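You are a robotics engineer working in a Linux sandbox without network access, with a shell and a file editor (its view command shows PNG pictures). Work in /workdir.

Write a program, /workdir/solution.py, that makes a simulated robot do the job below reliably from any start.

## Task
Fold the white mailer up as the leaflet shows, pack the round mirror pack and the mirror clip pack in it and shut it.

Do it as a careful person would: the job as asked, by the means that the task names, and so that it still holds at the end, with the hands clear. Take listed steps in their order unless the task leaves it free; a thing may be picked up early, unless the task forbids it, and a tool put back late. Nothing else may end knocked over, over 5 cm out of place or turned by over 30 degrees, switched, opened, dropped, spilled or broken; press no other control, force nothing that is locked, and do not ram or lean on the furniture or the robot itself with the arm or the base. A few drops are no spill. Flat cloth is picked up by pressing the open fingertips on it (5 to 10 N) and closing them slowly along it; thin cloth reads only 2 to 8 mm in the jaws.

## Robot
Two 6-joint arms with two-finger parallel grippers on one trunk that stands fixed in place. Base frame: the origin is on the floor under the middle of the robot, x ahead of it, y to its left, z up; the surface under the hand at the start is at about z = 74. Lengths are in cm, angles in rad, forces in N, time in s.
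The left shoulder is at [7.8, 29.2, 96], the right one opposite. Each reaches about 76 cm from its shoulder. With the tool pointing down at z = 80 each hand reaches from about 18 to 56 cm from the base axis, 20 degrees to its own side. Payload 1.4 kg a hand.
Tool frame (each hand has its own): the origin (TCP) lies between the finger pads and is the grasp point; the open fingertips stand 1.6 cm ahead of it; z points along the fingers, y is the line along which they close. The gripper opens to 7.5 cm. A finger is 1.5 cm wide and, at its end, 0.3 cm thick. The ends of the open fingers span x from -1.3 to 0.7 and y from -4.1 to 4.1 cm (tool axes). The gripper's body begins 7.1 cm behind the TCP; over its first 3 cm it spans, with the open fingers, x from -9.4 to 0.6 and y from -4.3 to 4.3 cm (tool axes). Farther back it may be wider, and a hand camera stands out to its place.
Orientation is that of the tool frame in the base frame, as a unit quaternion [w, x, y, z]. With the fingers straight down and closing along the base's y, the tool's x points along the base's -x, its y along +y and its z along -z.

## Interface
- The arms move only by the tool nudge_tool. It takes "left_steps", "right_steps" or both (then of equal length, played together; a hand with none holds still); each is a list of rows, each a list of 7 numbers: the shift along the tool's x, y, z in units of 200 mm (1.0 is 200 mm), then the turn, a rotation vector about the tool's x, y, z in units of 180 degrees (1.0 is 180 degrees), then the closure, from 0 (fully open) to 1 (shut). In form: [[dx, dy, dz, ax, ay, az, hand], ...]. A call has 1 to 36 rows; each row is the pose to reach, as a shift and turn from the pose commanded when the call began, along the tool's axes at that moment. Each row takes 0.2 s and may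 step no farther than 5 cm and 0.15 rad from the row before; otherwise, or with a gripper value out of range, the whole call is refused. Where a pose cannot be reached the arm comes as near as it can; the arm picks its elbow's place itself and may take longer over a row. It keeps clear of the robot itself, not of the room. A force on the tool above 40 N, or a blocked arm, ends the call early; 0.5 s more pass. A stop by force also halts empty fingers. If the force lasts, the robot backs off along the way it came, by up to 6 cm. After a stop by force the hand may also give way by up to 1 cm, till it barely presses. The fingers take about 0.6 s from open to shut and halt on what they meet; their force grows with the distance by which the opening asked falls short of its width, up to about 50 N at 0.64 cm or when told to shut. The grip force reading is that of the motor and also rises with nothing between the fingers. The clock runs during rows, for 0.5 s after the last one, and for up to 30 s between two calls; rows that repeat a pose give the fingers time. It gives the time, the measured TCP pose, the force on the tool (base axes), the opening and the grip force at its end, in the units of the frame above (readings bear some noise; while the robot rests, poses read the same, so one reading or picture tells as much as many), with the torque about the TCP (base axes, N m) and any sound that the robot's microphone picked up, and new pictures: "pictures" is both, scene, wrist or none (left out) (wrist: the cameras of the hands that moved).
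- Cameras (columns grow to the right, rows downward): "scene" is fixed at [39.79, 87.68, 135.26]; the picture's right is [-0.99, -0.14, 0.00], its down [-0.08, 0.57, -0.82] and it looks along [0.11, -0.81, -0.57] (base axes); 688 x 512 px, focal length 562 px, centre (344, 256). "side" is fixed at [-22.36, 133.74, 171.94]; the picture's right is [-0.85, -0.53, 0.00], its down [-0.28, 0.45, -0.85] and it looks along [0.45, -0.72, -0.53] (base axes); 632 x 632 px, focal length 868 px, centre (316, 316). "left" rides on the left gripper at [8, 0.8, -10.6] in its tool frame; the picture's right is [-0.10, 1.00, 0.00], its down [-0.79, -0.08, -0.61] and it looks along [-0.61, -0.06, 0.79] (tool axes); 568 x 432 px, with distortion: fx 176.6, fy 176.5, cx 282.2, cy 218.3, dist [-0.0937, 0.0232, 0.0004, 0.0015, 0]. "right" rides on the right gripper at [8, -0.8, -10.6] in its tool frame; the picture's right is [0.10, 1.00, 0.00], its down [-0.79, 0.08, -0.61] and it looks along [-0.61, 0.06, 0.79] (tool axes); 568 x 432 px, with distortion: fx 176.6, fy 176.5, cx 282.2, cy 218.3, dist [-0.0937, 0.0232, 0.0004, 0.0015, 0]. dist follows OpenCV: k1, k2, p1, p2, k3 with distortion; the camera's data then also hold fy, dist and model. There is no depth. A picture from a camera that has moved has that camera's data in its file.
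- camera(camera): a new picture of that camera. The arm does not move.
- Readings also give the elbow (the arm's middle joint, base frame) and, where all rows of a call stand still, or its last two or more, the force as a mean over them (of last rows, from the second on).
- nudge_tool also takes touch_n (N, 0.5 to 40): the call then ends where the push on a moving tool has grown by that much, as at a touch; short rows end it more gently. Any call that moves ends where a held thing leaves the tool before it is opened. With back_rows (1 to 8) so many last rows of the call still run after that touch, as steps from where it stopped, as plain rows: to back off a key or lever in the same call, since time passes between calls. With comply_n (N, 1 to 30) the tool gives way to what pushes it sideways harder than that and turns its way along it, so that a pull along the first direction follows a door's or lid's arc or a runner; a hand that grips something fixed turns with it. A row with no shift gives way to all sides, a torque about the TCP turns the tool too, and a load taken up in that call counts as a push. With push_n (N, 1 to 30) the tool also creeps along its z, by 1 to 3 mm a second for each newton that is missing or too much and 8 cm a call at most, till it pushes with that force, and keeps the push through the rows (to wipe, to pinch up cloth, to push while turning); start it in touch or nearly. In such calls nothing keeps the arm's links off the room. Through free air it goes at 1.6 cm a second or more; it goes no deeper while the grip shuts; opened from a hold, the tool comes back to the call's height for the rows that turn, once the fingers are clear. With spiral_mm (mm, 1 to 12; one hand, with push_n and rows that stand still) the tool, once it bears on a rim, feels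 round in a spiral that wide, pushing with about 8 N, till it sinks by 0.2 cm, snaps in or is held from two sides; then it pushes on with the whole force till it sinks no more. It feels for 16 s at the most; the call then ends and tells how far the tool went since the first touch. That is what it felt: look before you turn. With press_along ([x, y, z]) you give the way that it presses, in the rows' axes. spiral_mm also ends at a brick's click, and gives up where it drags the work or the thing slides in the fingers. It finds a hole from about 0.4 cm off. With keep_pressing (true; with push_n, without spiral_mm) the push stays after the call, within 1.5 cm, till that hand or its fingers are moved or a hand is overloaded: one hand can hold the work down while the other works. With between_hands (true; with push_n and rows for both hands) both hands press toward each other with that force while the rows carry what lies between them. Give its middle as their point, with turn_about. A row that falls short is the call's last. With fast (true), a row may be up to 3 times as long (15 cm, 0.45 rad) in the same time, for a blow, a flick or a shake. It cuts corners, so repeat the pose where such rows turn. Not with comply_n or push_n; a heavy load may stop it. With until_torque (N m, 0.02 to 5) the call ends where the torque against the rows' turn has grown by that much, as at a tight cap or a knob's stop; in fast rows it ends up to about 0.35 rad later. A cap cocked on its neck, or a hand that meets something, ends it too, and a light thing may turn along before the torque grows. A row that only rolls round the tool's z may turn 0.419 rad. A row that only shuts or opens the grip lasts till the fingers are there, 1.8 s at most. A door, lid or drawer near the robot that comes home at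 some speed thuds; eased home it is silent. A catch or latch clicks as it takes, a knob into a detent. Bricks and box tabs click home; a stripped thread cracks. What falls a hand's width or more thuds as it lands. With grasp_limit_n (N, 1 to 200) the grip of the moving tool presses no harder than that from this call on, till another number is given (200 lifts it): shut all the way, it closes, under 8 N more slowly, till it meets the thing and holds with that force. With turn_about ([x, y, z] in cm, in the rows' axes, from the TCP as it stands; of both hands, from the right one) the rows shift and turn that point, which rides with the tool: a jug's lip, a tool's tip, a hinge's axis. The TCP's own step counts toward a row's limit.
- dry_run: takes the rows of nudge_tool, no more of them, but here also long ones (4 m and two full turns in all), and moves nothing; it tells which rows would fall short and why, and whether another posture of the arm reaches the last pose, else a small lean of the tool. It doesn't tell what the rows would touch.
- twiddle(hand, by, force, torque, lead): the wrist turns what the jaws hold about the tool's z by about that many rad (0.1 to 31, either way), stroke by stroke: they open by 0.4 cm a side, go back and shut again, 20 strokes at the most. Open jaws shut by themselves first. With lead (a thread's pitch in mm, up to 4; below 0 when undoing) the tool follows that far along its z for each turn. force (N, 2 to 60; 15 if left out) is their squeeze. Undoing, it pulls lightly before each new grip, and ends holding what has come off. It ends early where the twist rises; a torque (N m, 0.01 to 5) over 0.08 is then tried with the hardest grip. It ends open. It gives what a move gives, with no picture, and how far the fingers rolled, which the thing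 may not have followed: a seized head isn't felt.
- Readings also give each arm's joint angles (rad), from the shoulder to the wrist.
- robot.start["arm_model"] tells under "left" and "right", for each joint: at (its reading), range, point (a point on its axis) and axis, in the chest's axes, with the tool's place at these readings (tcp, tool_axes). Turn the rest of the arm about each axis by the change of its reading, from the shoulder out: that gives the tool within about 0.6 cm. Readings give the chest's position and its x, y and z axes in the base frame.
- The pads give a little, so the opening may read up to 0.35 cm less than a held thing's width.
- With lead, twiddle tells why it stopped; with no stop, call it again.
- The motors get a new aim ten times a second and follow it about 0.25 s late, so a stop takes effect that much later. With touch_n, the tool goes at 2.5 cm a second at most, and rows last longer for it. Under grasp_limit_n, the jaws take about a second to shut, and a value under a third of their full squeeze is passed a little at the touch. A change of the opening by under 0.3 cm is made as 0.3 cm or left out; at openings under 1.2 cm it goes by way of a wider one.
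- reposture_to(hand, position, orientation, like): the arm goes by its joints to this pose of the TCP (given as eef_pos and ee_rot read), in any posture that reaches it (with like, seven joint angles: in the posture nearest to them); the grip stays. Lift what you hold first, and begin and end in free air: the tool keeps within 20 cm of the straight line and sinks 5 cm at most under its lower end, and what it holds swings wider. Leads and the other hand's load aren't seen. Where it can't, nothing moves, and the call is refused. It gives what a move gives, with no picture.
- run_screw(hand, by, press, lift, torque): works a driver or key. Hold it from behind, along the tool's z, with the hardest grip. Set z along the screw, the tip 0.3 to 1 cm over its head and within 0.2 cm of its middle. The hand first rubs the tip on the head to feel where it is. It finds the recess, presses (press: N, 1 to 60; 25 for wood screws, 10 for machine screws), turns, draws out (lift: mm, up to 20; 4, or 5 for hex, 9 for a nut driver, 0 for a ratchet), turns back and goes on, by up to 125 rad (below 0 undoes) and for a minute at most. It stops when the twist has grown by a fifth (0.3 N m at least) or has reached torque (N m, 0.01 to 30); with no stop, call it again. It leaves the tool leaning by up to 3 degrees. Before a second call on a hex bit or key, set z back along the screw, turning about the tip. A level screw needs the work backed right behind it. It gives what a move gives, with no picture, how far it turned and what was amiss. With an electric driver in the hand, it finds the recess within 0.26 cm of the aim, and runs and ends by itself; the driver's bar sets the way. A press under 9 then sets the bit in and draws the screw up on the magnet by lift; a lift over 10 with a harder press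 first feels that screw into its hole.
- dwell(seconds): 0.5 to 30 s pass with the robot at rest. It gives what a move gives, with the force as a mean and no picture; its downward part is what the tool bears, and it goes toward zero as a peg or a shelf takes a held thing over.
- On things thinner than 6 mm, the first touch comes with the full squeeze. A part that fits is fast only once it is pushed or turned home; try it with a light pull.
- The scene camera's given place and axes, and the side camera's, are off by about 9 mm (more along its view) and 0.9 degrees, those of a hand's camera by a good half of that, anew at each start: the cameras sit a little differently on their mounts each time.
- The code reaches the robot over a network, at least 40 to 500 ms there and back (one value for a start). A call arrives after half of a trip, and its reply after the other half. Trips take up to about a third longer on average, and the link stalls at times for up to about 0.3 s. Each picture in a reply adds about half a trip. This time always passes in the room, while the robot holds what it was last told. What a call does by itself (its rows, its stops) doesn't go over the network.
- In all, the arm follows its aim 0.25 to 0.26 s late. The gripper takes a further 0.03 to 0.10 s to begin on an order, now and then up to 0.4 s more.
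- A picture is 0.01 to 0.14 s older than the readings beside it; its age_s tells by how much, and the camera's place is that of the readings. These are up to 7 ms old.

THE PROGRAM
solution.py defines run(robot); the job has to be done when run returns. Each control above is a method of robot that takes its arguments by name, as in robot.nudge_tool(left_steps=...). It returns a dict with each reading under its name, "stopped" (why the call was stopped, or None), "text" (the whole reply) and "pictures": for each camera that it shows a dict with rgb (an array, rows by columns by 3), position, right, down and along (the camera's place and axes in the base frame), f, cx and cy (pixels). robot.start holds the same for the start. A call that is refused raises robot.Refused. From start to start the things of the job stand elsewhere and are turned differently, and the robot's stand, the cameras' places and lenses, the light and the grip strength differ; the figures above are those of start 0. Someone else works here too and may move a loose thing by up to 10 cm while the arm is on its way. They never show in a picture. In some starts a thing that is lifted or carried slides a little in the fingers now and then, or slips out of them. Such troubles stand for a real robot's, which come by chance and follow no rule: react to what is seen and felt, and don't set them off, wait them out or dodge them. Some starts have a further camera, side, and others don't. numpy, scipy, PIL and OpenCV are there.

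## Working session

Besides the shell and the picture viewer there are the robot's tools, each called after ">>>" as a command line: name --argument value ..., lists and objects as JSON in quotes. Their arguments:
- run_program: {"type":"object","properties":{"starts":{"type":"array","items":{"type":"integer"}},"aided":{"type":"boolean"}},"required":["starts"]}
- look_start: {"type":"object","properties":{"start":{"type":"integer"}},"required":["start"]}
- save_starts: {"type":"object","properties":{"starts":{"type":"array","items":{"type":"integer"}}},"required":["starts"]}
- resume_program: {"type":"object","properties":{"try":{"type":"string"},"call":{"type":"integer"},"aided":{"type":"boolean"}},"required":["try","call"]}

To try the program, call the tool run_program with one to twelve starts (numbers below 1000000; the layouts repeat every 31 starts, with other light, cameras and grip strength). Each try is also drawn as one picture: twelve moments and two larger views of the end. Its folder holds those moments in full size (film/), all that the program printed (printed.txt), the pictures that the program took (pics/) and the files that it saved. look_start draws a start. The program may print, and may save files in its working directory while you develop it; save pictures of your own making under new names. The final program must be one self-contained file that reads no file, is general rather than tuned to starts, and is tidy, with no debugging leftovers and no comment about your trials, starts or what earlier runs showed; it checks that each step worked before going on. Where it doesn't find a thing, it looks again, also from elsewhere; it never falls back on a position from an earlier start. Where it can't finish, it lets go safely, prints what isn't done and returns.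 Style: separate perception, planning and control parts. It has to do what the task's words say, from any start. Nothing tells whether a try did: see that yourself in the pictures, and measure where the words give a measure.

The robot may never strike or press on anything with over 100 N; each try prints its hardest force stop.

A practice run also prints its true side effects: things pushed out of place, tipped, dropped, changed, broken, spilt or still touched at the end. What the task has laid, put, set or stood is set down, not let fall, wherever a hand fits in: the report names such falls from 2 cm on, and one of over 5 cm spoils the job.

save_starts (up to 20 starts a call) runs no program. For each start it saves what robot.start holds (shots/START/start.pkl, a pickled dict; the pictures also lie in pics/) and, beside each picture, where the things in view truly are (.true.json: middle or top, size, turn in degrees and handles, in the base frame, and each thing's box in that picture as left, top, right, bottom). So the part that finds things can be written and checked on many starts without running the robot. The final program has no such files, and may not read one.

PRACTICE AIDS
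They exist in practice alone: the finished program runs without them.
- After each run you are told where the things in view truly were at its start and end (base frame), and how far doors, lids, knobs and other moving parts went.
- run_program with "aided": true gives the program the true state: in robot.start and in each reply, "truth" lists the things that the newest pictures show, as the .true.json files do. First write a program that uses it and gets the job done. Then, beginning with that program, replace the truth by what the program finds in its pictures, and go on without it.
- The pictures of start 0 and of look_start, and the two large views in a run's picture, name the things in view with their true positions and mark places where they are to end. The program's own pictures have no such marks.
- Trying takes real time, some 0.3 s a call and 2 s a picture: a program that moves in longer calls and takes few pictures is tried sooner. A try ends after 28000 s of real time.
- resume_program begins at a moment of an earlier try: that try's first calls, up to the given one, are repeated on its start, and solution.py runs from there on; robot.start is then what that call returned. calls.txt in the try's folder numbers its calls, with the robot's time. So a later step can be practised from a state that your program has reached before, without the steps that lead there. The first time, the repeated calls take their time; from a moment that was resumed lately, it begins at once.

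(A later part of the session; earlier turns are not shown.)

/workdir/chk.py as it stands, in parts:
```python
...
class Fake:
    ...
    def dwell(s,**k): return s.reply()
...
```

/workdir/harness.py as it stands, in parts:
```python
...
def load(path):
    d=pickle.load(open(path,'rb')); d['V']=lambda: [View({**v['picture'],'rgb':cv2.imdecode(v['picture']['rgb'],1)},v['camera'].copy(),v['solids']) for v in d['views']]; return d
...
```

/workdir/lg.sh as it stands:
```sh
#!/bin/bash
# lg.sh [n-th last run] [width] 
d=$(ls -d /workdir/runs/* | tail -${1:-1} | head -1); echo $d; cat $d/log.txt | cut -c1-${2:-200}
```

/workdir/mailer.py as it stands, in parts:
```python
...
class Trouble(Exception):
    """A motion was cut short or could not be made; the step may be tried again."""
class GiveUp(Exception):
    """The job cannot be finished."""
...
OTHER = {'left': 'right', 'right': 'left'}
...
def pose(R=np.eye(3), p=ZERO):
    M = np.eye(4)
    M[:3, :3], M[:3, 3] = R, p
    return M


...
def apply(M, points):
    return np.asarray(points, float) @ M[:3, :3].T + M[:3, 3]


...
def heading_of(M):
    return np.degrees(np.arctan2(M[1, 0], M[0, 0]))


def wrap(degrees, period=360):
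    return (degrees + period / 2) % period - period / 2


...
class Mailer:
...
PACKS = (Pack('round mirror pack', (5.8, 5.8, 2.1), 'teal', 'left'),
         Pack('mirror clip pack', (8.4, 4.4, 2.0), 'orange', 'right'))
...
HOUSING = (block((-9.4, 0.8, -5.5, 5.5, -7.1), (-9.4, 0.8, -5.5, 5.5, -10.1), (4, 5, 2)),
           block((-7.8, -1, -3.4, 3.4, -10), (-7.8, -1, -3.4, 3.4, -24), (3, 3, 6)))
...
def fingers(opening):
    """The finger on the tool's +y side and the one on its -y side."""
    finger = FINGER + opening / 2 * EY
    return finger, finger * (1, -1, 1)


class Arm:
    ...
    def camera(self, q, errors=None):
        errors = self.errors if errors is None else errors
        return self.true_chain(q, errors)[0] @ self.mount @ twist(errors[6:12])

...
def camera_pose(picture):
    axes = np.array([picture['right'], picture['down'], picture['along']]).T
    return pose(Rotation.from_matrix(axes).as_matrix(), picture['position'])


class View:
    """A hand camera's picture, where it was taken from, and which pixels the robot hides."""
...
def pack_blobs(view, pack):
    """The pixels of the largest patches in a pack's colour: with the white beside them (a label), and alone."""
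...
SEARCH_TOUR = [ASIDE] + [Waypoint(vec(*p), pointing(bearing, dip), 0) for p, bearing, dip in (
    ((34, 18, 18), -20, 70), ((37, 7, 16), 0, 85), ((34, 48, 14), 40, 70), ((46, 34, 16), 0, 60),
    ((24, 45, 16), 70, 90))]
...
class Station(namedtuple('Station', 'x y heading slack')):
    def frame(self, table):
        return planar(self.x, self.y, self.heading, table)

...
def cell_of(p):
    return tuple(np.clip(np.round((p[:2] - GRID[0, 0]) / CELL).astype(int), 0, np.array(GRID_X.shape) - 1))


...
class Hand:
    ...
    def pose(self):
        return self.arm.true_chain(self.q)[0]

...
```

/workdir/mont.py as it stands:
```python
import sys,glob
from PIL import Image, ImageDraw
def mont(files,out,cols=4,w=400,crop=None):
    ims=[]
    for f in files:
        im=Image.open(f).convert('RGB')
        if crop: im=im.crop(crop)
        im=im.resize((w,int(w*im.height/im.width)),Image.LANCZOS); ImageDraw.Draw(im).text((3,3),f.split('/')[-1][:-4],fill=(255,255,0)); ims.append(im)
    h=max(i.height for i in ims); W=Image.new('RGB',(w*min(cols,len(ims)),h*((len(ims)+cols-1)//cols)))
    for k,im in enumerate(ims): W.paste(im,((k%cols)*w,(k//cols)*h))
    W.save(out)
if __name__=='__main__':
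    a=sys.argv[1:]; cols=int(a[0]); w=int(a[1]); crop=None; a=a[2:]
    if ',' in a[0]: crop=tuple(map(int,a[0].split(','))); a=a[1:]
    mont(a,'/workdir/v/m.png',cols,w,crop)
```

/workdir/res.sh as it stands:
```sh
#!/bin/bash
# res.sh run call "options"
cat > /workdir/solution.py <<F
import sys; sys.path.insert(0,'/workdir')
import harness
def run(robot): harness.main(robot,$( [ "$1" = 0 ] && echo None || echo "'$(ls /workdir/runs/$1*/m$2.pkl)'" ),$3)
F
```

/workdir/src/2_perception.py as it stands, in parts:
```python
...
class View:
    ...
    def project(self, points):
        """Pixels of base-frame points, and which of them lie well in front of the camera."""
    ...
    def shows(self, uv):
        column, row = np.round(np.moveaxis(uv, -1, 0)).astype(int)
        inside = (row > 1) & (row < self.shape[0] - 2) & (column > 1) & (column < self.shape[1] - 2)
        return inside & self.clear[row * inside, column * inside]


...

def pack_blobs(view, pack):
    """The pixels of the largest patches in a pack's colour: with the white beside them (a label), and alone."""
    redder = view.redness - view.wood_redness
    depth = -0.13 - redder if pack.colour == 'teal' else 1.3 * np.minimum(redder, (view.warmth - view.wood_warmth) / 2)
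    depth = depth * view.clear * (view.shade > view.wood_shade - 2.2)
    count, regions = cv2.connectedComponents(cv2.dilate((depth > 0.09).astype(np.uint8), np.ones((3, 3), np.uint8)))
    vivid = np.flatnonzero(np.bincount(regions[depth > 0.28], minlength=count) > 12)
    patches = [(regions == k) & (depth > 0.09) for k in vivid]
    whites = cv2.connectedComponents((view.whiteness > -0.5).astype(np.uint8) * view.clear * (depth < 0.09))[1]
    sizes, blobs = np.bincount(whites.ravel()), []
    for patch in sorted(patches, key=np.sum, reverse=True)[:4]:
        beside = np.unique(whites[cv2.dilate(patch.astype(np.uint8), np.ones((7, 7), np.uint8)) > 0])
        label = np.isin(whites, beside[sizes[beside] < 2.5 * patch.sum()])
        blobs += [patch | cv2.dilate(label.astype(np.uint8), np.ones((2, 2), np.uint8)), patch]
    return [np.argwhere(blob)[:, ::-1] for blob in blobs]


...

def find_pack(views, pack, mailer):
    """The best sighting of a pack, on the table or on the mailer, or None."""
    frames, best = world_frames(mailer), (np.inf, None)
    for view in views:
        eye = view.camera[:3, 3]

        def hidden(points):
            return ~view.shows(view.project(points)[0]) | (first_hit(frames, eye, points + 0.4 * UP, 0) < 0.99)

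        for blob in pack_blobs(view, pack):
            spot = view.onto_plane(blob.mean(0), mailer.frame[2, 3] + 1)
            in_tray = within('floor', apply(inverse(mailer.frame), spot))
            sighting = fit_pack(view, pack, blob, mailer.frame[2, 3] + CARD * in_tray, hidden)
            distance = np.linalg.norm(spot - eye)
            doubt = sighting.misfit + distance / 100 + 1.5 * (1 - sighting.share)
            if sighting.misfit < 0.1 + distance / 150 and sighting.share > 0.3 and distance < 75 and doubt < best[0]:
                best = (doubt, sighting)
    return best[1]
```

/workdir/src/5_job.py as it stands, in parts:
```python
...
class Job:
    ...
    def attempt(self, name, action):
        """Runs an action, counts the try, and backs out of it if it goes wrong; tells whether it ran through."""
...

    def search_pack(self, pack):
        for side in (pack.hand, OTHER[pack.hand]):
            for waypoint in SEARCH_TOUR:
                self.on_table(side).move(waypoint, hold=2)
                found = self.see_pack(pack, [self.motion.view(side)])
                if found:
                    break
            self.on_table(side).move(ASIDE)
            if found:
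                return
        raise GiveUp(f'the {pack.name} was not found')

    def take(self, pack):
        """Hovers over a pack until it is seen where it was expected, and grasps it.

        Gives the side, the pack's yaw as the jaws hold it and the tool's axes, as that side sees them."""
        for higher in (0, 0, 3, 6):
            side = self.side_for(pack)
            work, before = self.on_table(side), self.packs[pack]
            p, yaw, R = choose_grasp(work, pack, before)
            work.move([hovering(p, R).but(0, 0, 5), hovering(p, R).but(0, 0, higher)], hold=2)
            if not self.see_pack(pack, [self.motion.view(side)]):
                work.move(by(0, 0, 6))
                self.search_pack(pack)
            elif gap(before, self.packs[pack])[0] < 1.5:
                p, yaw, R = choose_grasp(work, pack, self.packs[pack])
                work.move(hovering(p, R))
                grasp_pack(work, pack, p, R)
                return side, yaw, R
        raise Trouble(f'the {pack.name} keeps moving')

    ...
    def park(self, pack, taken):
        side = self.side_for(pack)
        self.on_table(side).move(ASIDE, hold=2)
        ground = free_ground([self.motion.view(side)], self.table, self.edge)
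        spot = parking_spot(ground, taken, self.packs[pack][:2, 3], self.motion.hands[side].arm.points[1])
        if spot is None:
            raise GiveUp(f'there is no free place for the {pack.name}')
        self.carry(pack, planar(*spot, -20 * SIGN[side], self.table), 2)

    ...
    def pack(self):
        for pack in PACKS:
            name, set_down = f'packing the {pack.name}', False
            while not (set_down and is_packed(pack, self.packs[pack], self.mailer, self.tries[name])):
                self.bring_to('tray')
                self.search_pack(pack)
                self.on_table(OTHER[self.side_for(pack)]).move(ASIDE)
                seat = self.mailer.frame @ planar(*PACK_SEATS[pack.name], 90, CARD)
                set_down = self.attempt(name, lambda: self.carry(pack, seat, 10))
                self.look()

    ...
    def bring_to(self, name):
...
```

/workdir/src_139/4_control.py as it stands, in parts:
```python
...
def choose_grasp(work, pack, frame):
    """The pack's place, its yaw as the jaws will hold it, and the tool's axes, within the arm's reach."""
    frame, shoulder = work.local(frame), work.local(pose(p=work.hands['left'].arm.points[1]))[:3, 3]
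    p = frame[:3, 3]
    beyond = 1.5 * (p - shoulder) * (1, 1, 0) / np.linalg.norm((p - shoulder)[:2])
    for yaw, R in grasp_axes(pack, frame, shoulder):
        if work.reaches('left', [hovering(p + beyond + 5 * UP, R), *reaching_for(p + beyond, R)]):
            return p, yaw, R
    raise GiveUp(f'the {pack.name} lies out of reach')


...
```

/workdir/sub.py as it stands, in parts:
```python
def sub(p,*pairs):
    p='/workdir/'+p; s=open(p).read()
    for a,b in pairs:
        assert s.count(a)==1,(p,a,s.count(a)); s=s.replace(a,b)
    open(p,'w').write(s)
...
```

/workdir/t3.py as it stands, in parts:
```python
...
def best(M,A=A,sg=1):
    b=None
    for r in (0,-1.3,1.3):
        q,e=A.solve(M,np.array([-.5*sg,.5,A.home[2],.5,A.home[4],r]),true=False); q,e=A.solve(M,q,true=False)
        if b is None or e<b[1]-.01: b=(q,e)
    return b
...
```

```bash
cd /workdir && python mont.py 3 500 runs/139_start124/pics/{078,081,084,087,105,113}_right.png runs/139_start123/pics/{083,089,092}_right.png
```

```text
(no output)
```

View /workdir/v/m.png

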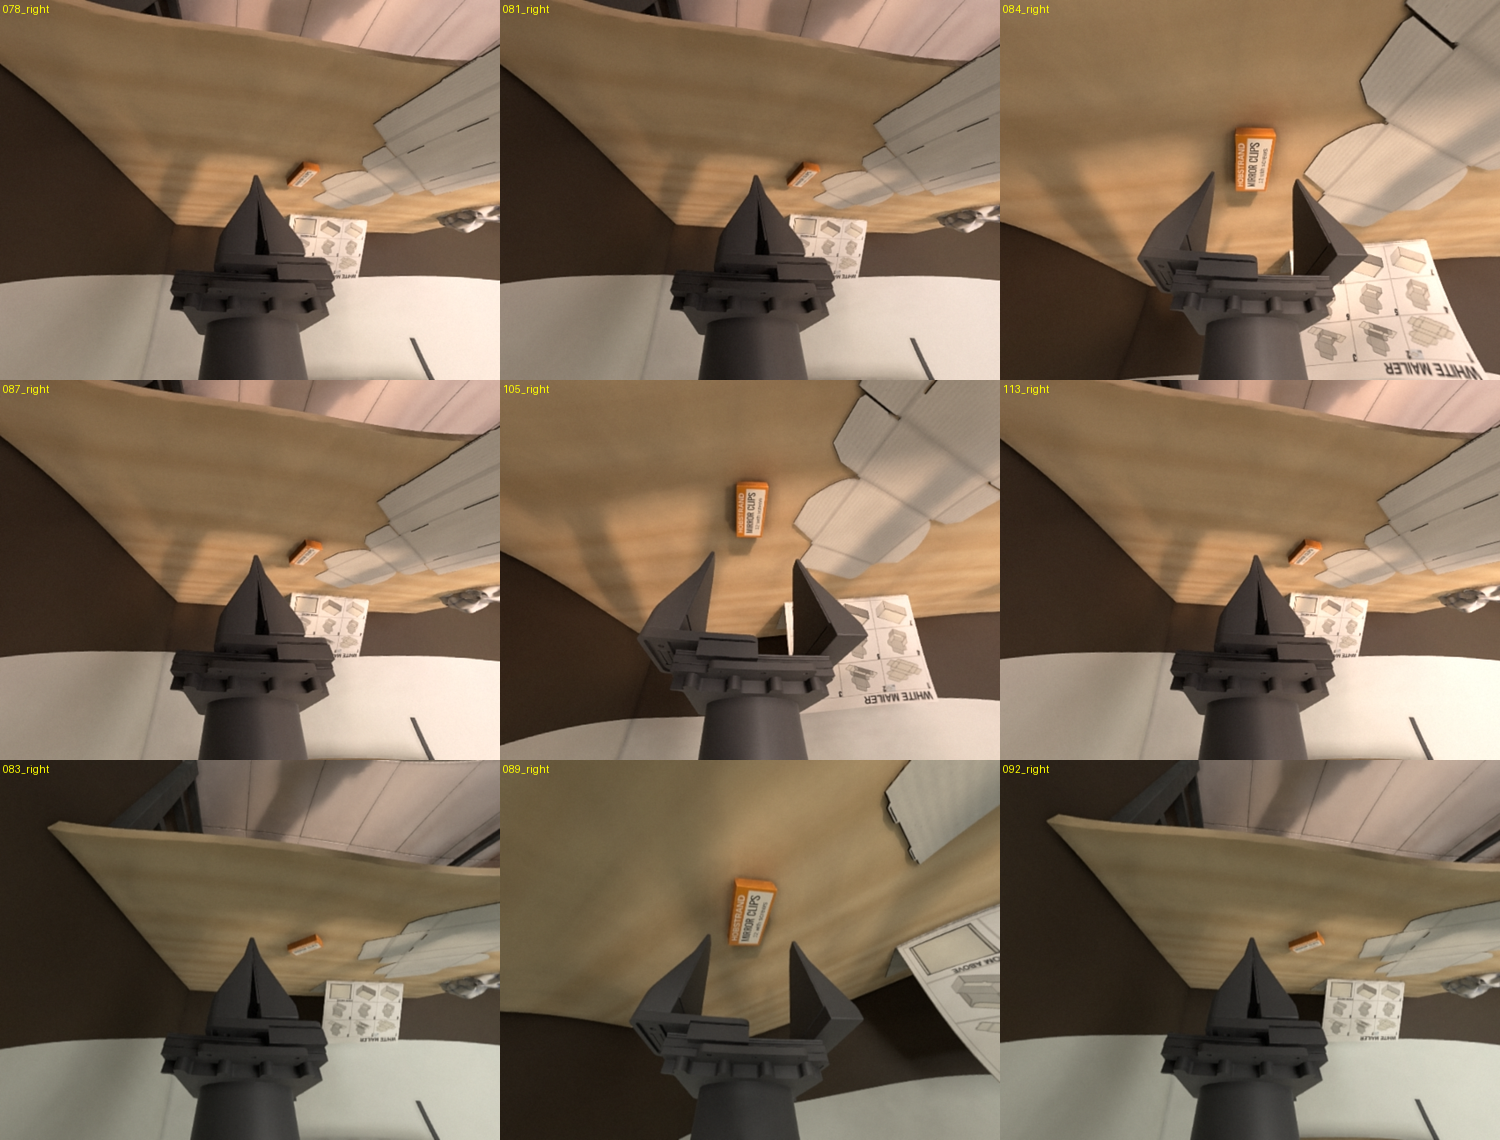

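```bash
cd /workdir && cat runs/139_start124/pics/084_right.json | head -c 600; cat > t32.py <<'E'
import json,sys,cv2,numpy as np
import mailer as M
from mailer import *
from PIL import Image
def view(f,opening=7.5):
    p=json.load(open(f[:-4]+'.json')); p['rgb']=np.array(Image.open(f).convert('RGB')); cam=camera_pose(p)
    s=-1 if 'right' in f else 1
    mount=pose(np.array([[-.1*s,1,0],[-.79,-.08*s,-.61],[-.61,-.06*s,.79]]).T,(8,.8*s,-10.6)); T=cam@np.linalg.inv(mount)
    return View(p,cam,[apply(T,x) for x in (*fingers(opening),*HOUSING)]),p['rgb']
if __name__=='__main__':
    out=[]
    for f,o in (('124/pics/084',7.5),('124/pics/105',7.5),('123/pics/089',7.5),('124/pics/113',0)):
        v,rgb=view(f'runs/139_start{f}_right.png',o); pack=PACKS[1]
        redder=v.redness-v.wood_redness; depth=1.3*np.minimum(redder,(v.warmth-v.wood_warmth)/2)*v.clear*(v.shade>v.wood_shade-2.2)
        im=rgb.copy(); im[depth>0.09]=(0,0,255); im[depth>0.18]=(0,255,0); im[depth>0.28]=(255,255,0); im[depth>0.45]=(255,0,0)
        wood=(np.abs(v.warmth-v.wood_warmth)<0.22)&(np.abs(v.redness-v.wood_redness)<0.1)&(v.shade>v.wood_shade-0.75)
        im2=rgb.copy(); im2[~wood]//=3
        out.append(np.hstack([im,im2])); print(f,v.wood_warmth,v.wood_redness,v.wood_shade,[len(b) for b in pack_blobs(v,pack)],np.percentile(depth[depth>0.28],[10,50,90]))
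    Image.fromarray(np.vstack(out)).resize((900,1369)).save('v/m.png')
E
python t32.py
```

```text
{"position": [40.95, -24.14, 91.83], "right": [0.1167, 0.9909, 0.0683], "down": [0.6957, -0.1306, 0.7064], "along": [0.7088, -0.0349, -0.7045], "f": 176.6, "cx": 282.2, "cy": 218.3, "fy": 176.5, "dist": [-0.0937, 0.0232, 0.0004, 0.0015, 0], "model": "radial", "age_s": 0.035}124/pics/084 0.57881355 0.23437881 4.7494855 [3760, 2459] [0.30709414 0.40064186 0.50707917]
124/pics/105 0.5871115 0.24015117 4.6989136 [8460, 8460, 2566, 1636, 81, 81] [0.29402867 0.37141258 0.47332716]
123/pics/089 0.49469185 0.15754223 4.6018653 [4161, 2807] [0.31089157 0.45733312 0.5064657 ]
124/pics/113 0.56707335 0.23114109 4.7059927 [698, 520] [0.31923874 0.48468229 0.63987857]
```

View /workdir/v/m.png

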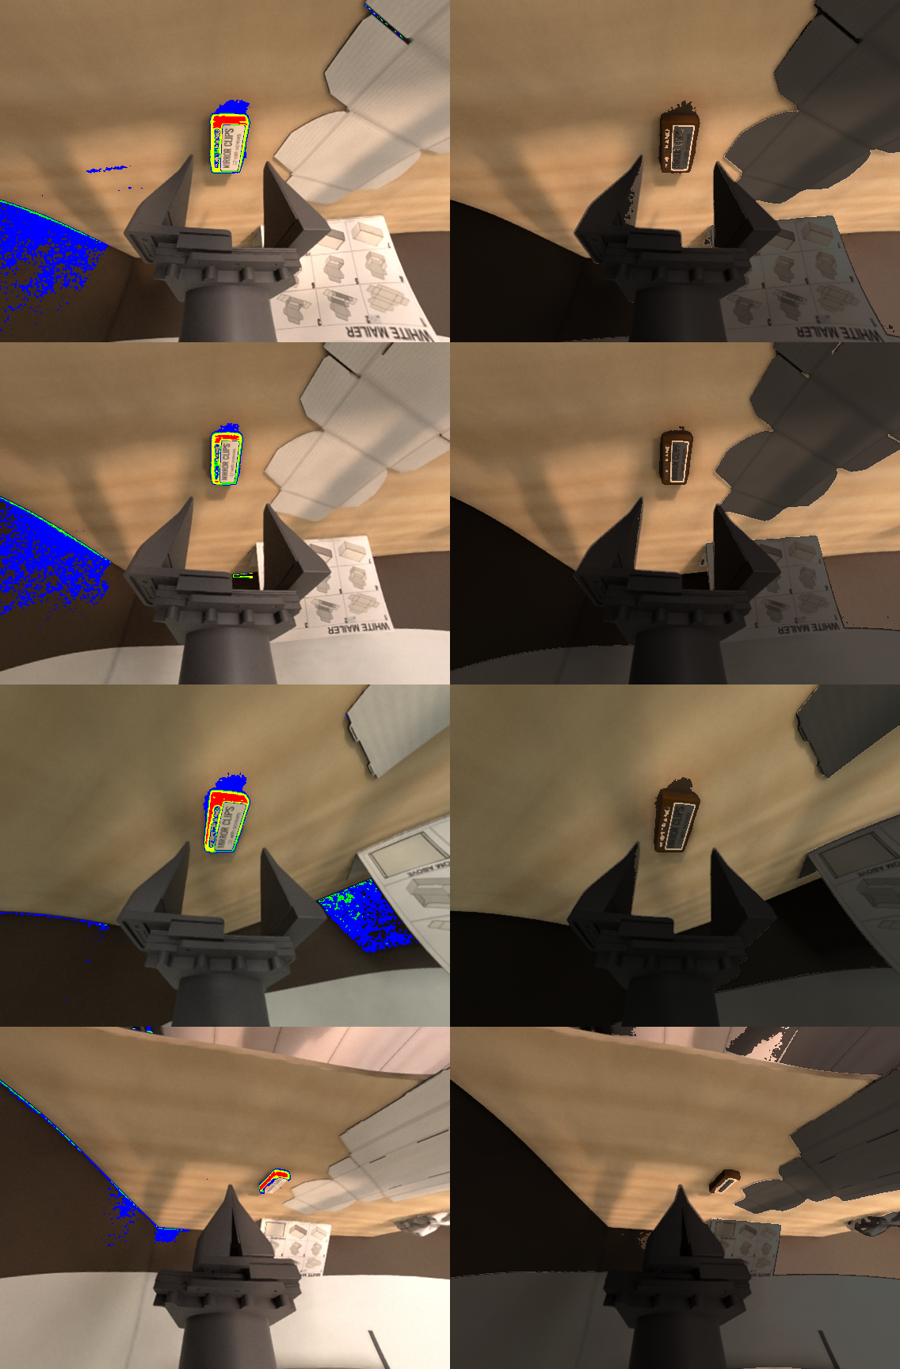

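```bash
cd /workdir && ls runs/*/pack*.pkl | wc -l; ./res.sh 0 0 "stop_at='moving the mailer'"; cat solution.py
```

```text
535
import sys; sys.path.insert(0,'/workdir')
import harness
def run(robot): harness.main(robot,None,stop_at='moving the mailer')
```

>>> run_program --starts '[123,124]' --aided true

```text
start 123: the program ran to its end; ended at 439 s after 252 calls; force stops 0; side effects: none; picture: runs/140_start123/film.png
truly, at the start (base frame, cm): white mailer middle [46.3, 18.4, 74.1], turned -63.0 degrees; round mirror pack middle [49.8, 46.9, 75.0], turned 85.0 degrees; white mailer inside top [46.7, 18.6, 74.3], turned -63.0 degrees; mirror clip pack middle [55.6, -23.0, 75.0], turned 138.0 degrees; white mailer left inner wall middle [36.4, 37.5, 74.1], turned to 0.0 degrees (shut 90.0, open 0.0); white mailer left wall top middle [38.1, 34.3, 74.1], turned to 0.0 degrees (shut 90.0, open 0.0); white mailer left outer wall middle [39.8, 31.0, 74.1], turned to 0.0 degrees (shut 90.0, open 0.0); white mailer left front ear middle [31.4, 25.8, 74.1], turned to -0.0 degrees (shut 90.0, open 0.0); white mailer left back ear middle [48.9, 34.9, 74.1], turned to 0.0 degrees (shut 90.0, open 0.0); white mailer left lid wing middle [58.4, 38.4, 74.1], turned to 0.0 degrees (shut 90.0, open 0.0)
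truly, at the end (base frame, cm): white mailer middle [46.3, 18.4, 74.1], turned -63.0 degrees; round mirror pack middle [40.4, 52.9, 75.0], turned 70.0 degrees; white mailer inside top [46.7, 18.6, 74.3], turned -63.0 degrees; mirror clip pack middle [55.6, -23.0, 75.0], turned 138.0 degrees; white mailer left inner wall middle [36.4, 37.5, 74.1], turned to 0.0 degrees (shut 90.0, open 0.0); white mailer left wall top middle [38.1, 34.3, 74.1], turned to 0.0 degrees (shut 90.0, open 0.0); white mailer left outer wall middle [39.8, 31.0, 74.1], turned to 0.0 degrees (shut 90.0, open 0.0); white mailer left front ear middle [31.4, 25.8, 74.1], turned to -0.0 degrees (shut 90.0, open 0.0); white mailer left back ear middle [48.9, 34.9, 74.1], turned to 0.0 degrees (shut 90.0, open 0.0); white mailer left lid wing middle [58.4, 38.4, 74.1], turned to 0.0 degrees (shut 90.0, open 0.0); white mailer front wall middle [37.5, 13.8, 74.1], turned to 0.0 degrees (shut 90.0, open 0.0); white mailer back wall middle [55.2, 23.0, 74.1], turned to -0.0 degrees (shut 90.0, open 0.0); white mailer lid middle [64.0, 27.5, 74.1], turned to 0.0 degrees (shut 90.0, open 0.0); white mailer right outer wall middle [52.9, 5.8, 74.1], turned to 0.0 degrees (shut 90.0, open 0.0); white mailer right front ear middle [43.8, 1.9, 74.1], turned to -0.0 degrees (shut 90.0, open 0.0); white mailer tuck flap middle [72.4, 31.9, 74.1], turned to -0.0 degrees (shut 90.0, open 0.0)
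truly, parts that move: white mailer left inner wall turns from 90 (shut) to 0 (open) degrees: 0 at the start, 0 to 0 on the way, 0 at the end; white mailer left wall top turns from 90 (shut) to 0 (open) degrees: 0 at the start, 0 to 0 on the way, 0 at the end; white mailer left outer wall turns from 90 (shut) to 0 (open) degrees: 0 at the start, 0 to 0 on the way, 0 at the end; white mailer left front ear turns from 90 (shut) to 0 (open) degrees: -0 at the start, -0 to -0 on the way, -0 at the end; white mailer left back ear turns from 90 (shut) to 0 (open) degrees: 0 at the start, 0 to 0 on the way, 0 at the end; white mailer left lid wing turns from 90 (shut) to 0 (open) degrees: 0 at the start, 0 to 0 on the way, 0 at the end; white mailer front wall turns from 90 (shut) to 0 (open) degrees: 0 at the start, 0 to 0 on the way, 0 at the end; white mailer back wall turns from 90 (shut) to 0 (open) degrees: -0 at the start, -0 to -0 on the way, -0 at the end
Trouble with moving the mirror clip pack aside: the mirror clip pack keeps moving
Trouble with moving the mirror clip pack aside: the mirror clip pack keeps moving
Trouble with moving the mirror clip pack aside: the mirror clip pack keeps moving
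Trouble with moving the mirror clip pack aside: the mirror clip pack keeps moving
Trouble with moving the mirror clip pack aside: the mirror clip pack keeps moving
Trouble with moving the mirror clip pack aside: the mirror clip pack keeps moving
Gave up (moving the mirror clip pack aside failed 6 times). Not done: making room, folding the tray, packing, shutting the lid.

start 124: the program ran to its end; ended at 277 s after 157 calls; force stops 0; side effects: none; picture: runs/140_start124/film.png
truly, at the start (base frame, cm): white mailer middle [41.4, 7.1, 74.1], turned -116.0 degrees; round mirror pack middle [49.8, 44.1, 75.0], turned -132.0 degrees; white mailer inside top [41.8, 7.0, 74.3], turned -116.0 degrees; mirror clip pack middle [52.3, -24.6, 75.0], turned 171.0 degrees; white mailer right inner wall middle [31.9, -12.2, 74.1], turned to 0.0 degrees (shut 90.0, open 0.0); white mailer left front ear middle [38.5, 23.6, 74.1], turned to -0.0 degrees (shut 90.0, open 0.0); white mailer right wall top middle [33.5, -8.9, 74.1], turned to 0.0 degrees (shut 90.0, open 0.0); white mailer right back ear middle [44.3, -9.3, 74.1], turned to 0.0 degrees (shut 90.0, open 0.0); white mailer right outer wall middle [35.1, -5.6, 74.1], turned to 0.0 degrees (shut 90.0, open 0.0); white mailer left inner wall middle [51.0, 26.4, 74.1], turned to 0.0 degrees (shut 90.0, open 0.0)
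truly, at the end (base frame, cm): white mailer middle [41.4, 7.1, 74.1], turned -116.0 degrees; round mirror pack middle [41.7, 43.8, 75.0], turned -109.0 degrees; white mailer inside top [41.8, 7.0, 74.3], turned -116.0 degrees; mirror clip pack middle [52.3, -24.6, 75.0], turned 171.0 degrees; white mailer left front ear middle [38.5, 23.6, 74.1], turned to -0.0 degrees (shut 90.0, open 0.0); white mailer left inner wall middle [51.0, 26.4, 74.1], turned to 0.0 degrees (shut 90.0, open 0.0); white mailer left wall top middle [49.3, 23.2, 74.1], turned to 0.0 degrees (shut 90.0, open 0.0); white mailer left outer wall middle [47.7, 19.9, 74.1], turned to 0.0 degrees (shut 90.0, open 0.0); white mailer right inner wall middle [31.9, -12.2, 74.1], turned to 0.0 degrees (shut 90.0, open 0.0); white mailer front wall middle [32.5, 11.6, 74.1], turned to 0.0 degrees (shut 90.0, open 0.0); white mailer right wall top middle [33.5, -8.9, 74.1], turned to 0.0 degrees (shut 90.0, open 0.0); white mailer right back ear middle [44.3, -9.3, 74.1], turned to 0.0 degrees (shut 90.0, open 0.0); white mailer right lid wing middle [53.9, -12.7, 74.1], turned to 0.0 degrees (shut 90.0, open 0.0); white mailer right outer wall middle [35.1, -5.6, 74.1], turned to 0.0 degrees (shut 90.0, open 0.0); white mailer left back ear middle [56.2, 14.9, 74.1], turned to 0.0 degrees (shut 90.0, open 0.0); white mailer right front ear middle [26.6, -0.6, 74.1], turned to -0.0 degrees (shut 90.0, open 0.0)
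truly, parts that move: white mailer right inner wall turns from 90 (shut) to 0 (open) degrees: 0 at the start, 0 to 0 on the way, 0 at the end; white mailer left front ear turns from 90 (shut) to 0 (open) degrees: -0 at the start, -0 to -0 on the way, -0 at the end; white mailer right wall top turns from 90 (shut) to 0 (open) degrees: 0 at the start, 0 to 0 on the way, 0 at the end; white mailer right back ear turns from 90 (shut) to 0 (open) degrees: 0 at the start, 0 to 0 on the way, 0 at the end; white mailer right outer wall turns from 90 (shut) to 0 (open) degrees: 0 at the start, 0 to 0 on the way, 0 at the end; white mailer left inner wall turns from 90 (shut) to 0 (open) degrees: 0 at the start, 0 to 0 on the way, 0 at the end; white mailer left wall top turns from 90 (shut) to 0 (open) degrees: 0 at the start, 0 to 0 on the way, 0 at the end; white mailer left outer wall turns from 90 (shut) to 0 (open) degrees: 0 at the start, 0 to 0 on the way, 0 at the end
Trouble with moving the mirror clip pack aside: the mirror clip pack keeps moving
Trouble with moving the mirror clip pack aside: the mirror clip pack keeps moving
Trouble with moving the mirror clip pack aside: the mirror clip pack keeps moving
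Gave up (there is no free place for the mirror clip pack). Not done: making room, folding the tray, packing, shutting the lid.
```

```bash
cd /workdir && cp v_139.py solution.py; ./lg.sh 2 150 | head -24; ./lg.sh 1 150 | head -30
```

```text
/workdir/runs/140_start123
[42 90] calibration 16 median 0.16 p75 0.21 max 0.41 last 0.08
[45 98] lines [14.5 30.5] [14.5 31. ]
[48 103] SURVEY (45.5 18.3 27.5)  z 74.01 edge 30.8 true (46.3 18.4 27.6)  72s
[50 105]   pack round  [48.64 47.23 74.01] 85 true [49.1  46.83 75.01] 85.0 0
[51 107] == moving the round mirror pack aside 
[55 111]   pack round  [49.2  47.01 74.01] 174 true [49.1  46.83 75.01] 85.0 0
[64 130]   pack round  [39.6  52.85 74.01] 160 true [39.71 52.85 75.01] 70.0 0
[67 134]   pack mirror [ 53.58 -23.83  74.01] 142 true [ 54.77 -23.08  75.01] 138.0 0
[68 136] == moving the mirror clip pack aside 
[72 141]   pack mirror NOT SEEN true [ 54.77 -23.08  75.01] 138.0 0
[75 146]   pack mirror [ 53.75 -23.68  74.01] 140 true [ 54.77 -23.08  75.01] 138.0 0
[78 152]   pack mirror NOT SEEN true [ 54.77 -23.08  75.01] 138.0 0
[81 157]   pack mirror [ 53.71 -23.77  74.01] 142 true [ 54.77 -23.08  75.01] 138.0 0
[84 162]   pack mirror NOT SEEN true [ 54.77 -23.08  75.01] 138.0 0
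[87 168]   pack mirror [ 53.71 -23.72  74.01] 140 true [ 54.77 -23.08  75.01] 138.0 0
[90 173]   pack mirror NOT SEEN true [ 54.77 -23.08  75.01] 138.0 0
[93 178]   pack mirror [ 53.71 -23.73  74.01] 139 true [ 54.77 -23.08  75.01] 138.0 0
[94 180] PRINT Trouble with moving the mirror clip pack aside: the mirror clip pack keeps moving
[98 186] == moving the mirror clip pack aside 1
[102 191]   pack mirror NOT SEEN true [ 54.77 -23.08  75.01] 138.0 0
[105 196]   pack mirror [ 53.77 -23.78  74.01] 142 true [ 54.77 -23.08  75.01] 138.0 0
[108 202]   pack mirror NOT SEEN true [ 54.77 -23.08  75.01] 138.0 0
[111 207]   pack mirror [ 53.7  -23.74  74.01] 140 true [ 54.77 -23.08  75.01] 138.0 0
/workdir/runs/140_start124
[38 81] calibration 17 median 0.14 p75 0.17 max 0.31 last 0.17
[41 88] lines [13. 15. 26.] [14.5 26. ]
[44 92] SURVEY (40.8 6.9 -26.9)  z 74.01 edge 26.0 true (41.4 7.1 -26.4)  61s
[46 95]   pack round  [49.06 43.79 74.01] 140 true [49.51 43.77 75.01] 48.0 0
[47 97] == moving the round mirror pack aside 
[51 102]   pack round  [49.58 43.65 74.01] 137 true [49.51 43.77 75.01] 48.0 0
[60 119]   pack round  [41.34 43.57 74.01] 70 true [41.4  43.54 75.01] 71.0 0
[63 124]   pack mirror [ 50.49 -25.63  74.01] 167 true [ 51.43 -24.94  75.01] 171.0 0
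[64 126] == moving the mirror clip pack aside 
[68 130]   pack mirror NOT SEEN true [ 51.43 -24.94  75.01] 171.0 0
[71 135]   pack mirror [ 50.68 -25.67  74.01] 168 true [ 51.43 -24.94  75.01] 171.0 0
[74 140]   pack mirror NOT SEEN true [ 51.43 -24.94  75.01] 171.0 0
[77 145]   pack mirror [ 50.49 -25.67  74.01] 169 true [ 51.43 -24.94  75.01] 171.0 0
[80 150]   pack mirror NOT SEEN true [ 51.43 -24.94  75.01] 171.0 0
[83 156]   pack mirror [ 50.58 -25.61  74.01] 168 true [ 51.43 -24.94  75.01] 171.0 0
[86 161]   pack mirror NOT SEEN true [ 51.43 -24.94  75.01] 171.0 0
[89 167]   pack mirror [ 50.55 -25.7   74.01] 167 true [ 51.43 -24.94  75.01] 171.0 0
[90 169] PRINT Trouble with moving the mirror clip pack aside: the mirror clip pack keeps moving
[94 174] == moving the mirror clip pack aside 1
[98 179]   pack mirror NOT SEEN true [ 51.43 -24.94  75.01] 171.0 0
[101 184]   pack mirror [ 50.58 -25.65  74.01] 168 true [ 51.43 -24.94  75.01] 171.0 0
[104 190]   pack mirror NOT SEEN true [ 51.43 -24.94  75.01] 171.0 0
[107 195]   pack mirror [ 50.68 -25.63  74.01] 168 true [ 51.43 -24.94  75.01] 171.0 0
[110 200]   pack mirror NOT SEEN true [ 51.43 -24.94  75.01] 171.0 0
[113 205]   pack mirror [ 50.73 -25.64  74.01] 168 true [ 51.43 -24.94  75.01] 171.0 0
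[116 210]   pack mirror NOT SEEN true [ 51.43 -24.94  75.01] 171.0 0
[119 216]   pack mirror [ 50.62 -25.59  74.01] 169 true [ 51.43 -24.94  75.01] 171.0 0
[120 218] PRINT Trouble with moving the mirror clip pack aside: the mirror clip pack keeps moving
[124 224] == moving the mirror clip pack aside 2
```

```bash
cd /workdir && tail -6 runs/140_start124/log.txt | cut -c1-150; cat > t33.py <<'E'
# regression of find_pack on recorded views: python t33.py module
import glob,sys,pickle,importlib,numpy as np,cv2
from multiprocessing import Pool
import harness
X=importlib.import_module(sys.argv[1])
def one(f):
    try:
        d=harness.load(f); t=d['truth']; m=d['mailer']
        if not t: return None
        C=pickle.load(open(sorted(glob.glob(f.rsplit('/',1)[0]+'/m*.pkl'))[0],'rb'))['C']
    except Exception as e: return None
    V=[X.View({**v['picture'],'rgb':cv2.imdecode(v['picture']['rgb'],1)},v['camera'].copy(),v['solids']) for v in d['views']]
    pack=[p for p in X.PACKS if p.name==d['pack'].name][0]; s=X.find_pack(V,pack,X.Mailer(m.frame,m.angles)); q=X.apply(C,t['centre'])
    dist=np.linalg.norm(q-V[0].camera[:3,3]); uv,ah=V[0].project(q[None]); vis=bool(ah[0] and V[0].shows(uv)[0])
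    if s is None: return f,pack.name[:5],dist,vis,None
    return f,pack.name[:5],dist,vis,(np.linalg.norm((s.frame[:3,3]-q)[:2]),abs(X.wrap(X.heading_of(s.frame)-t['yaw'],90 if 'round' in pack.name else 180)),s.misfit,s.share)
if __name__=='__main__':
    R=[r for r in Pool(2).map(one,sorted(glob.glob('runs/*/pack*.pkl'))) if r]; pickle.dump(R,open(f'v/packs_{sys.argv[1]}.pkl','wb'))
    for name in ('round','mirro'):
        for near in (True,False):
            S=[r for r in R if r[1]==name and (r[2]<30)==near]; E=np.array([r[4] for r in S if r[4]])
            print(name,'near' if near else 'far',len(S),'unseen though in view',sum(r[3] and not r[4] for r in S),'err',np.percentile(E[:,0],[50,90,99]).round(2),'yaw',np.percentile(E[:,1],[50,90,99]).round(1),'misfit',np.percentile(E[:,2],[50,90,100]).round(2),'>2.5:',(E[:,0]>2.5).sum())
    for r in R:
        if r[4] and r[4][0]>2.5: print(r[0][5:],r[1],round(r[2]),r[3],np.round(r[4],2))
    print('unseen near',[r[0][5:-4].replace('_start','/').replace('pack','') for r in R if r[3] and not r[4] and r[2]<30 and not r[0].startswith('runs/140')])
E
time OMP_NUM_THREADS=1 python t33.py v_139
```

```text
[143 254]   pack mirror [ 50.58 -25.68  74.01] 166 true [ 51.43 -24.94  75.01] 171.0 0
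[146 259]   pack mirror [108.13 -22.26  74.01] 67 true [ 51.43 -24.94  75.01] 171.0 0
[146 259] PRINT Trouble with moving the mirror clip pack aside: the mirror clip pack keeps moving
[151 268] == moving the mirror clip pack aside 3
[153 271] PRINT Gave up (there is no free place for the mirror clip pack). Not done: making room, folding the tray, packing, shutting the lid.
[157 277] END
round near 234 unseen though in view 0 err [0.32 0.57 0.88] yaw [0.7 1.9 2.9] misfit [0.07 0.09 0.14] >2.5: 0
round far 52 unseen though in view 4 err [0.48 0.84 1.06] yaw [0.9 2.1 2.9] misfit [0.07 0.09 0.12] >2.5: 0
mirro near 244 unseen though in view 36 err [0.39 0.69 1.11] yaw [0.8 2.  4.4] misfit [0.08 0.16 0.48] >2.5: 2
mirro far 78 unseen though in view 2 err [1.13 1.32 1.59] yaw [1.9 4.3 9.7] misfit [0.15 0.23 0.34] >2.5: 0
129_start1/pack0438.pkl mirro 19 True [3.64 0.58 0.07 1.  ]
140_start124/pack0146.pkl mirro 26 True [56.76 76.48  0.48  0.67]
unseen near ['116/29/0441']
real	2m24.556s
user	4m35.227s
sys	0m1.238s
```

```bash
cd /workdir && python - <<'E'
from sub import *
sub('src/2_perception.py',
('''def pack_blobs(view, pack):
    """The pixels of the largest patches in a pack's colour: with the white beside them (a label), and alone."""
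''','''def pack_blobs(view, pack, least):
    """The pixels of the largest patches at least so deep in a pack's colour: with the white beside them, and alone."""
'''),
("cv2.dilate((depth > 0.09).astype","cv2.dilate((depth > least).astype"),
("(regions == k) & (depth > 0.09)","(regions == k) & (depth > least)"),
("view.clear * (depth < 0.09))","view.clear * (depth < least))"),
('''def find_pack(views, pack, mailer):
    """The best sighting of a pack, on the table or on the mailer, or None."""
''','''def find_pack(views, pack, mailer):
    """The best sighting of a pack, on the table or on the mailer, or None.

    Its colour is cut off at several depths, since a lit pack tints the ground beside it."""
'''),
("        for blob in pack_blobs(view, pack):\n","        for blob in [blob for least in (0.09, 0.16, 0.24) for blob in pack_blobs(view, pack, least)]:\n"),
("distance = np.linalg.norm(spot - eye)","distance = np.linalg.norm(sighting.frame[:3, 3] - eye)"),
("if sighting.misfit < 0.1 + distance / 150 and sighting.share > 0.3 and distance < 75 and doubt < best[0]:",
 "if sighting.misfit < 0.1 + distance / 150 and sighting.share > 0.3 and distance < 60 and doubt < best[0]:"))
E
./build.sh; time OMP_NUM_THREADS=1 python t33.py mailer
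```

```text
round near 234 unseen though in view 0 err [0.32 0.58 0.88] yaw [0.7 1.8 2.9] misfit [0.07 0.09 0.14] >2.5: 0
round far 52 unseen though in view 3 err [0.48 0.93 2.59] yaw [0.9 2.2 7.7] misfit [0.07 0.09 0.31] >2.5: 1
mirro near 244 unseen though in view 0 err [0.32 0.6  0.81] yaw [0.8 1.9 3.3] misfit [0.07 0.11 0.17] >2.5: 1
mirro far 78 unseen though in view 2 err [1.12 1.32 1.59] yaw [1.8 4.3 9.7] misfit [0.14 0.22 0.33] >2.5: 0
129_start1/pack0438.pkl mirro 19 True [3.64 0.58 0.07 1.  ]
137_start23/pack0387.pkl round 37 True [ 3.86 11.75  0.31  0.38]
unseen near []
real	7m11.884s
user	13m49.244s
sys	0m1.187s
```

```bash
cd /workdir && python - <<'E'
from sub import *
sub('src/4_control.py',("raise GiveUp(f'the {pack.name} lies out of reach')","raise Trouble(f'the {pack.name} lies out of reach')"))
sub('src/5_job.py',
('''    def search_pack(self, pack):
        for side in (pack.hand, OTHER[pack.hand]):
            for waypoint in SEARCH_TOUR:
''','''    def search_pack(self, pack, tries=0):
        """Looks from one pose after another; each new try begins with another one."""
        for side in (pack.hand, OTHER[pack.hand]):
            for waypoint in SEARCH_TOUR[tries:] + SEARCH_TOUR[:tries]:
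'''),
("raise Trouble(f'the {pack.name} keeps moving')","raise Trouble(f'the {pack.name} is not seen where it was expected')"),
("raise GiveUp(f'there is no free place for the {pack.name}')","raise Trouble(f'there is no free place for the {pack.name}')"),
('''            self.search_pack(pack)
            while taken[cell_of(self.packs[pack][:2, 3])]:
                self.attempt(f'moving the {pack.name} aside', lambda: self.park(pack, wider))
''','''            name = f'moving the {pack.name} aside'
            self.search_pack(pack)
            while taken[cell_of(self.packs[pack][:2, 3])]:
                if not self.attempt(name, lambda: self.park(pack, wider)):
                    self.search_pack(pack, self.tries[name] - 1)
'''),
('''                self.bring_to('tray')
                self.search_pack(pack)
''','''                self.bring_to('tray')
                self.search_pack(pack, max(0, self.tries[name] - 1))
'''))
E
./build.sh; ls runs/139_start127/pics | grep png | tail -32 | tr '\n' ' '; awk '{if(NR>345 && NR<400) printf "%s:%.1f%s ", $1, $2-p, substr($4,1,1); p=$2}' runs/139_start127/calls.txt
```

```text
365_left.png 368_left.png 369_right.png 371_right.png 375_right.png 385_right.png 388_left.png 389_right.png 391_left.png 392_right.png 406_left.png 407_right.png 420_left.png 421_right.png 430_left.png 431_right.png 439_left.png 440_right.png 453_left.png 454_right.png 462_left.png 463_right.png 472_left.png 473_right.png 486_left.png 487_right.png 495_left.png 496_right.png 505_left.png 506_right.png 525_left.png 526_right.png 346:1.4n 347:1.1r 348:2.2n 349:2.2n 350:1.8n 351:1.2r 352:4.7n 353:0.6c 354:0.7c 355:8.5n 356:6.8n 357:1.9n 358:3.2n 359:4.3n 360:5.0d 361:3.0n 362:2.0n 363:1.9n 364:3.2n 365:4.9n 366:0.5c 367:0.8c 368:8.4n 369:8.4n 370:1.3n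 371:16.0d 372:4.4n 373:3.3n 374:4.8n 375:0.5c 376:0.7c 377:3.8n 378:5.8n 379:4.6n 380:1.6n 381:2.4n 382:2.1n 383:4.7n 384:0.6c 385:0.8c 386:8.3n 387:6.0n 388:1.4n 389:3.4n 390:4.2n 391:5.0d 392:2.9n 393:2.0n 394:2.1n 395:3.2n 396:4.9n 397:0.7c 398:0.7c 399:8.8n 
```

```bash
cd /workdir && awk '{if(NR>332 && NR<348) printf "%s:%.1f%s ", $1, $2-p, substr($4,1,1); p=$2}' runs/139_start127/calls.txt; echo; ls runs/139_start101* runs/133_start101/ 2>/dev/null | head; awk '{if(NR>300 && NR<380) printf "%s:%.1f%s ", $1, $2-p, substr($4,1,1); p=$2}' runs/133_start101/calls.txt
```

```text
333:5.6n 334:3.2n 335:0.5c 336:0.8c 337:2.0n 338:0.5c 339:0.8c 340:8.2n 341:6.2n 342:1.4n 343:1.8n 344:2.0n 345:2.4n 346:1.4n 347:1.1r 
runs/133_start101/:
calls.txt
film
film.png
pics
printed.txt
solution.py
301:3.5n 302:4.5n 303:5.2n 304:4.0n 305:2.9n 306:4.7n 307:0.3c 308:0.5c 309:3.2n 310:0.3c 311:1.7n 312:2.5n 313:2.8n 314:0.4c 315:1.7n 316:2.5n 317:3.4n 318:2.4n 319:5.1n 320:3.0n 321:1.6n 322:2.1n 323:0.3c 324:5.3n 325:2.7n 326:0.3c 327:0.4c 328:3.1n 329:0.3c 330:1.8n 331:2.4n 332:2.9n 333:0.3c 334:1.9n 335:2.4n 336:4.2n 337:2.5n 338:5.1n 339:3.0n 340:1.6n 341:2.1n 342:0.3c 343:5.4n 344:2.6n 345:0.3c 346:0.5c 347:1.8n 348:0.3c 349:0.5c 350:7.9n 351:6.0n 352:1.2n 353:1.8n 354:1.9n 355:2.0n 356:1.3n 357:1.0r 358:1.8n 359:2.1n 360:1.6n 361:1.0r 362:4.6n 363:0.3c 364:0.4c 365:8.3n 366:6.2n 367:1.3n 368:3.0n 369:4.1n 370:4.8d 371:2.8n 372:1.8n 373:1.7n 374:3.0n 375:4.7n 376:0.3c 377:0.5c 378:8.2n 379:8.7n 
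```

```bash
cd /workdir && cat > solution.py <<'E'
def run(robot):
    s=robot.start
    print({k:s[k] for k in s if k.endswith(('_pos','force','torque','opening'))})
    r=robot.dwell(seconds=1)
    print({k:r[k] for k in r if k.endswith(('wrist_force',))})
    for c in ('left','right','scene'): robot.camera(camera=c)
E
```

```text
(no output)
```

>>> resume_program --try "139_start127" --call 342

```text
start 127: the program ran to its end; ended at 1184 s after 4 calls; force stops 0; side effects: mailer is still touched; mailer left dust is still touched; mailer front is still touched; picture: runs/141_start127/film.png
truly, at the start (base frame, cm): white mailer middle [37.6, -4.8, 74.1], turned -117.0 degrees; round mirror pack middle [43.2, 30.7, 75.0], turned 60.0 degrees; white mailer inside top [37.9, -5.0, 74.3], turned -117.0 degrees; mirror clip pack middle [45.1, -34.8, 75.0], turned -5.0 degrees; white mailer left front ear middle [34.8, 11.6, 74.1], turned to -0.0 degrees (shut 90.0, open 0.0); white mailer front wall middle [28.7, -0.4, 74.1], turned to 0.0 degrees (shut 90.0, open 0.0); white mailer left outer wall middle [44.0, 7.8, 74.1], turned to 0.0 degrees (shut 90.0, open 0.0); white mailer right outer wall middle [31.2, -17.5, 74.1], turned to 0.0 degrees (shut 90.0, open 0.0); white mailer left wall top middle [45.6, 11.1, 74.1], turned to 0.0 degrees (shut 90.0, open 0.0); white mailer right wall top middle [29.5, -20.8, 74.1], turned to 0.0 degrees (shut 90.0, open 0.0); white mailer right front ear middle [22.7, -12.5, 74.1], turned to -0.0 degrees (shut 90.0, open 0.0); white mailer left inner wall middle [47.3, 14.4, 74.1], turned to 0.0 degrees (shut 90.0, open 0.0); white mailer right inner wall middle [27.9, -24.1, 74.1],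 turned to 0.0 degrees (shut 90.0, open 0.0); white mailer right back ear middle [40.3, -21.3, 74.1], turned to 0.0 degrees (shut 90.0, open 0.0); white mailer back wall middle [46.5, -9.4, 74.1], turned to -0.0 degrees (shut 90.0, open 0.0); white mailer left back ear middle [52.5, 2.8, 74.1], turned to 0.0 degrees (shut 90.0, open 0.0)
truly, at the end (base frame, cm): white mailer middle [40.9, 2.5, 74.1], turned -89.0 degrees; round mirror pack middle [41.5, 7.0, 75.3], turned 2.0 degrees; white mailer inside top [41.3, 2.5, 74.3], turned -89.0 degrees; mirror clip pack middle [41.3, -0.4, 75.3], turned 91.0 degrees; white mailer left lid wing middle [48.6, 14.6, 87.4], turned to 26.4 degrees (shut 90.0, open 0.0); white mailer right front ear middle [37.4, -8.1, 77.4], turned to 89.6 degrees (shut 90.0, open 0.0); white mailer front wall middle [34.2, 2.3, 77.5], turned to 89.0 degrees (shut 90.0, open 0.0); white mailer right inner wall middle [41.1, -7.7, 77.6], turned to 89.9 degrees (shut 90.0, open 0.0); white mailer right outer wall middle [41.1, -8.4, 77.5], turned to 89.6 degrees (shut 90.0, open 0.0); white mailer right wall top middle [41.1, -8.1, 80.9], turned to 89.5 degrees (shut 90.0, open 0.0); white mailer right back ear middle [44.8, -8.0, 77.4], turned to 89.6 degrees (shut 90.0, open 0.0); white mailer left wall top middle [40.7, 13.0, 80.8], turned to 91.0 degrees (shut 90.0, open 0.0); white mailer back wall middle [47.6, 2.6, 77.5], turned to 90.2 degrees (shut 90.0, open 0.0); white mailer left back ear middle [44.3, 13.0, 77.4], turned to 89.6 degrees (shut 90.0, open 0.0); white mailer lid middle [49.9, 2.7, 86.9], turned to -21.5 degrees (shut 90.0, open 0.0); white mailer left outer wall middle [40.7, 13.3, 77.5], turned to 89.6 degrees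 (shut 90.0, open 0.0)
truly, parts that move: white mailer left front ear turns from 90 (shut) to 0 (open) degrees: -0 at the start, -70.2 to 138.4 on the way, 89.6 at the end; white mailer front wall turns from 90 (shut) to 0 (open) degrees: 0 at the start, 0 to 158.7 on the way, 89 at the end; white mailer left outer wall turns from 90 (shut) to 0 (open) degrees: 0 at the start, -0.1 to 90.4 on the way, 89.6 at the end; white mailer right outer wall turns from 90 (shut) to 0 (open) degrees: 0 at the start, -0.1 to 90.4 on the way, 89.6 at the end; white mailer left wall top turns from 90 (shut) to 0 (open) degrees: 0 at the start, -1.3 to 99.3 on the way, 91 at the end; white mailer right wall top turns from 90 (shut) to 0 (open) degrees: 0 at the start, -1.4 to 99.6 on the way, 89.5 at the end; white mailer right front ear turns from 90 (shut) to 0 (open) degrees: -0 at the start, -70.2 to 137.3 on the way, 89.6 at the end; white mailer left inner wall turns from 90 (shut) to 0 (open) degrees: 0 at the start, -0.1 to 109.3 on the way, 88.4 at the end
{'left_eef_pos': [48.16, 15.62, 88.69], 'left_wrist_force': [6.1, 2.2, -0.8], 'left_mean force': [6.29, 0.91, -1.39], 'left_ft_torque': [0.07, -0.01, 0.05], 'left_opening': 1.86, 'left_grasp_force': 0.1, 'right_eef_pos': [36.76, -1.94, 76.11], 'right_wrist_force': [-1.2, -2.0, 22.2], 'right_mean force': [-0.5, -2.04, 22.5], 'right_ft_torque': [0.01, 0.12, 0.08], 'right_opening': 0.0, 'right_grasp_force': 45.0}
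{'left_wrist_force': [7.3, 0.7, -1.3], 'right_wrist_force': [-1.1, -1.7, 22.3]}
```

```bash
cd /workdir && cp v_139.py solution.py; d=$(ls -d runs/* | tail -1); ls $d/pics; python mont.py 3 560 $(ls $d/pics/*.png | tail -3)
```

```text
398_left.json
398_left.png
399_right.json
399_right.png
400_scene.json
400_scene.png
```

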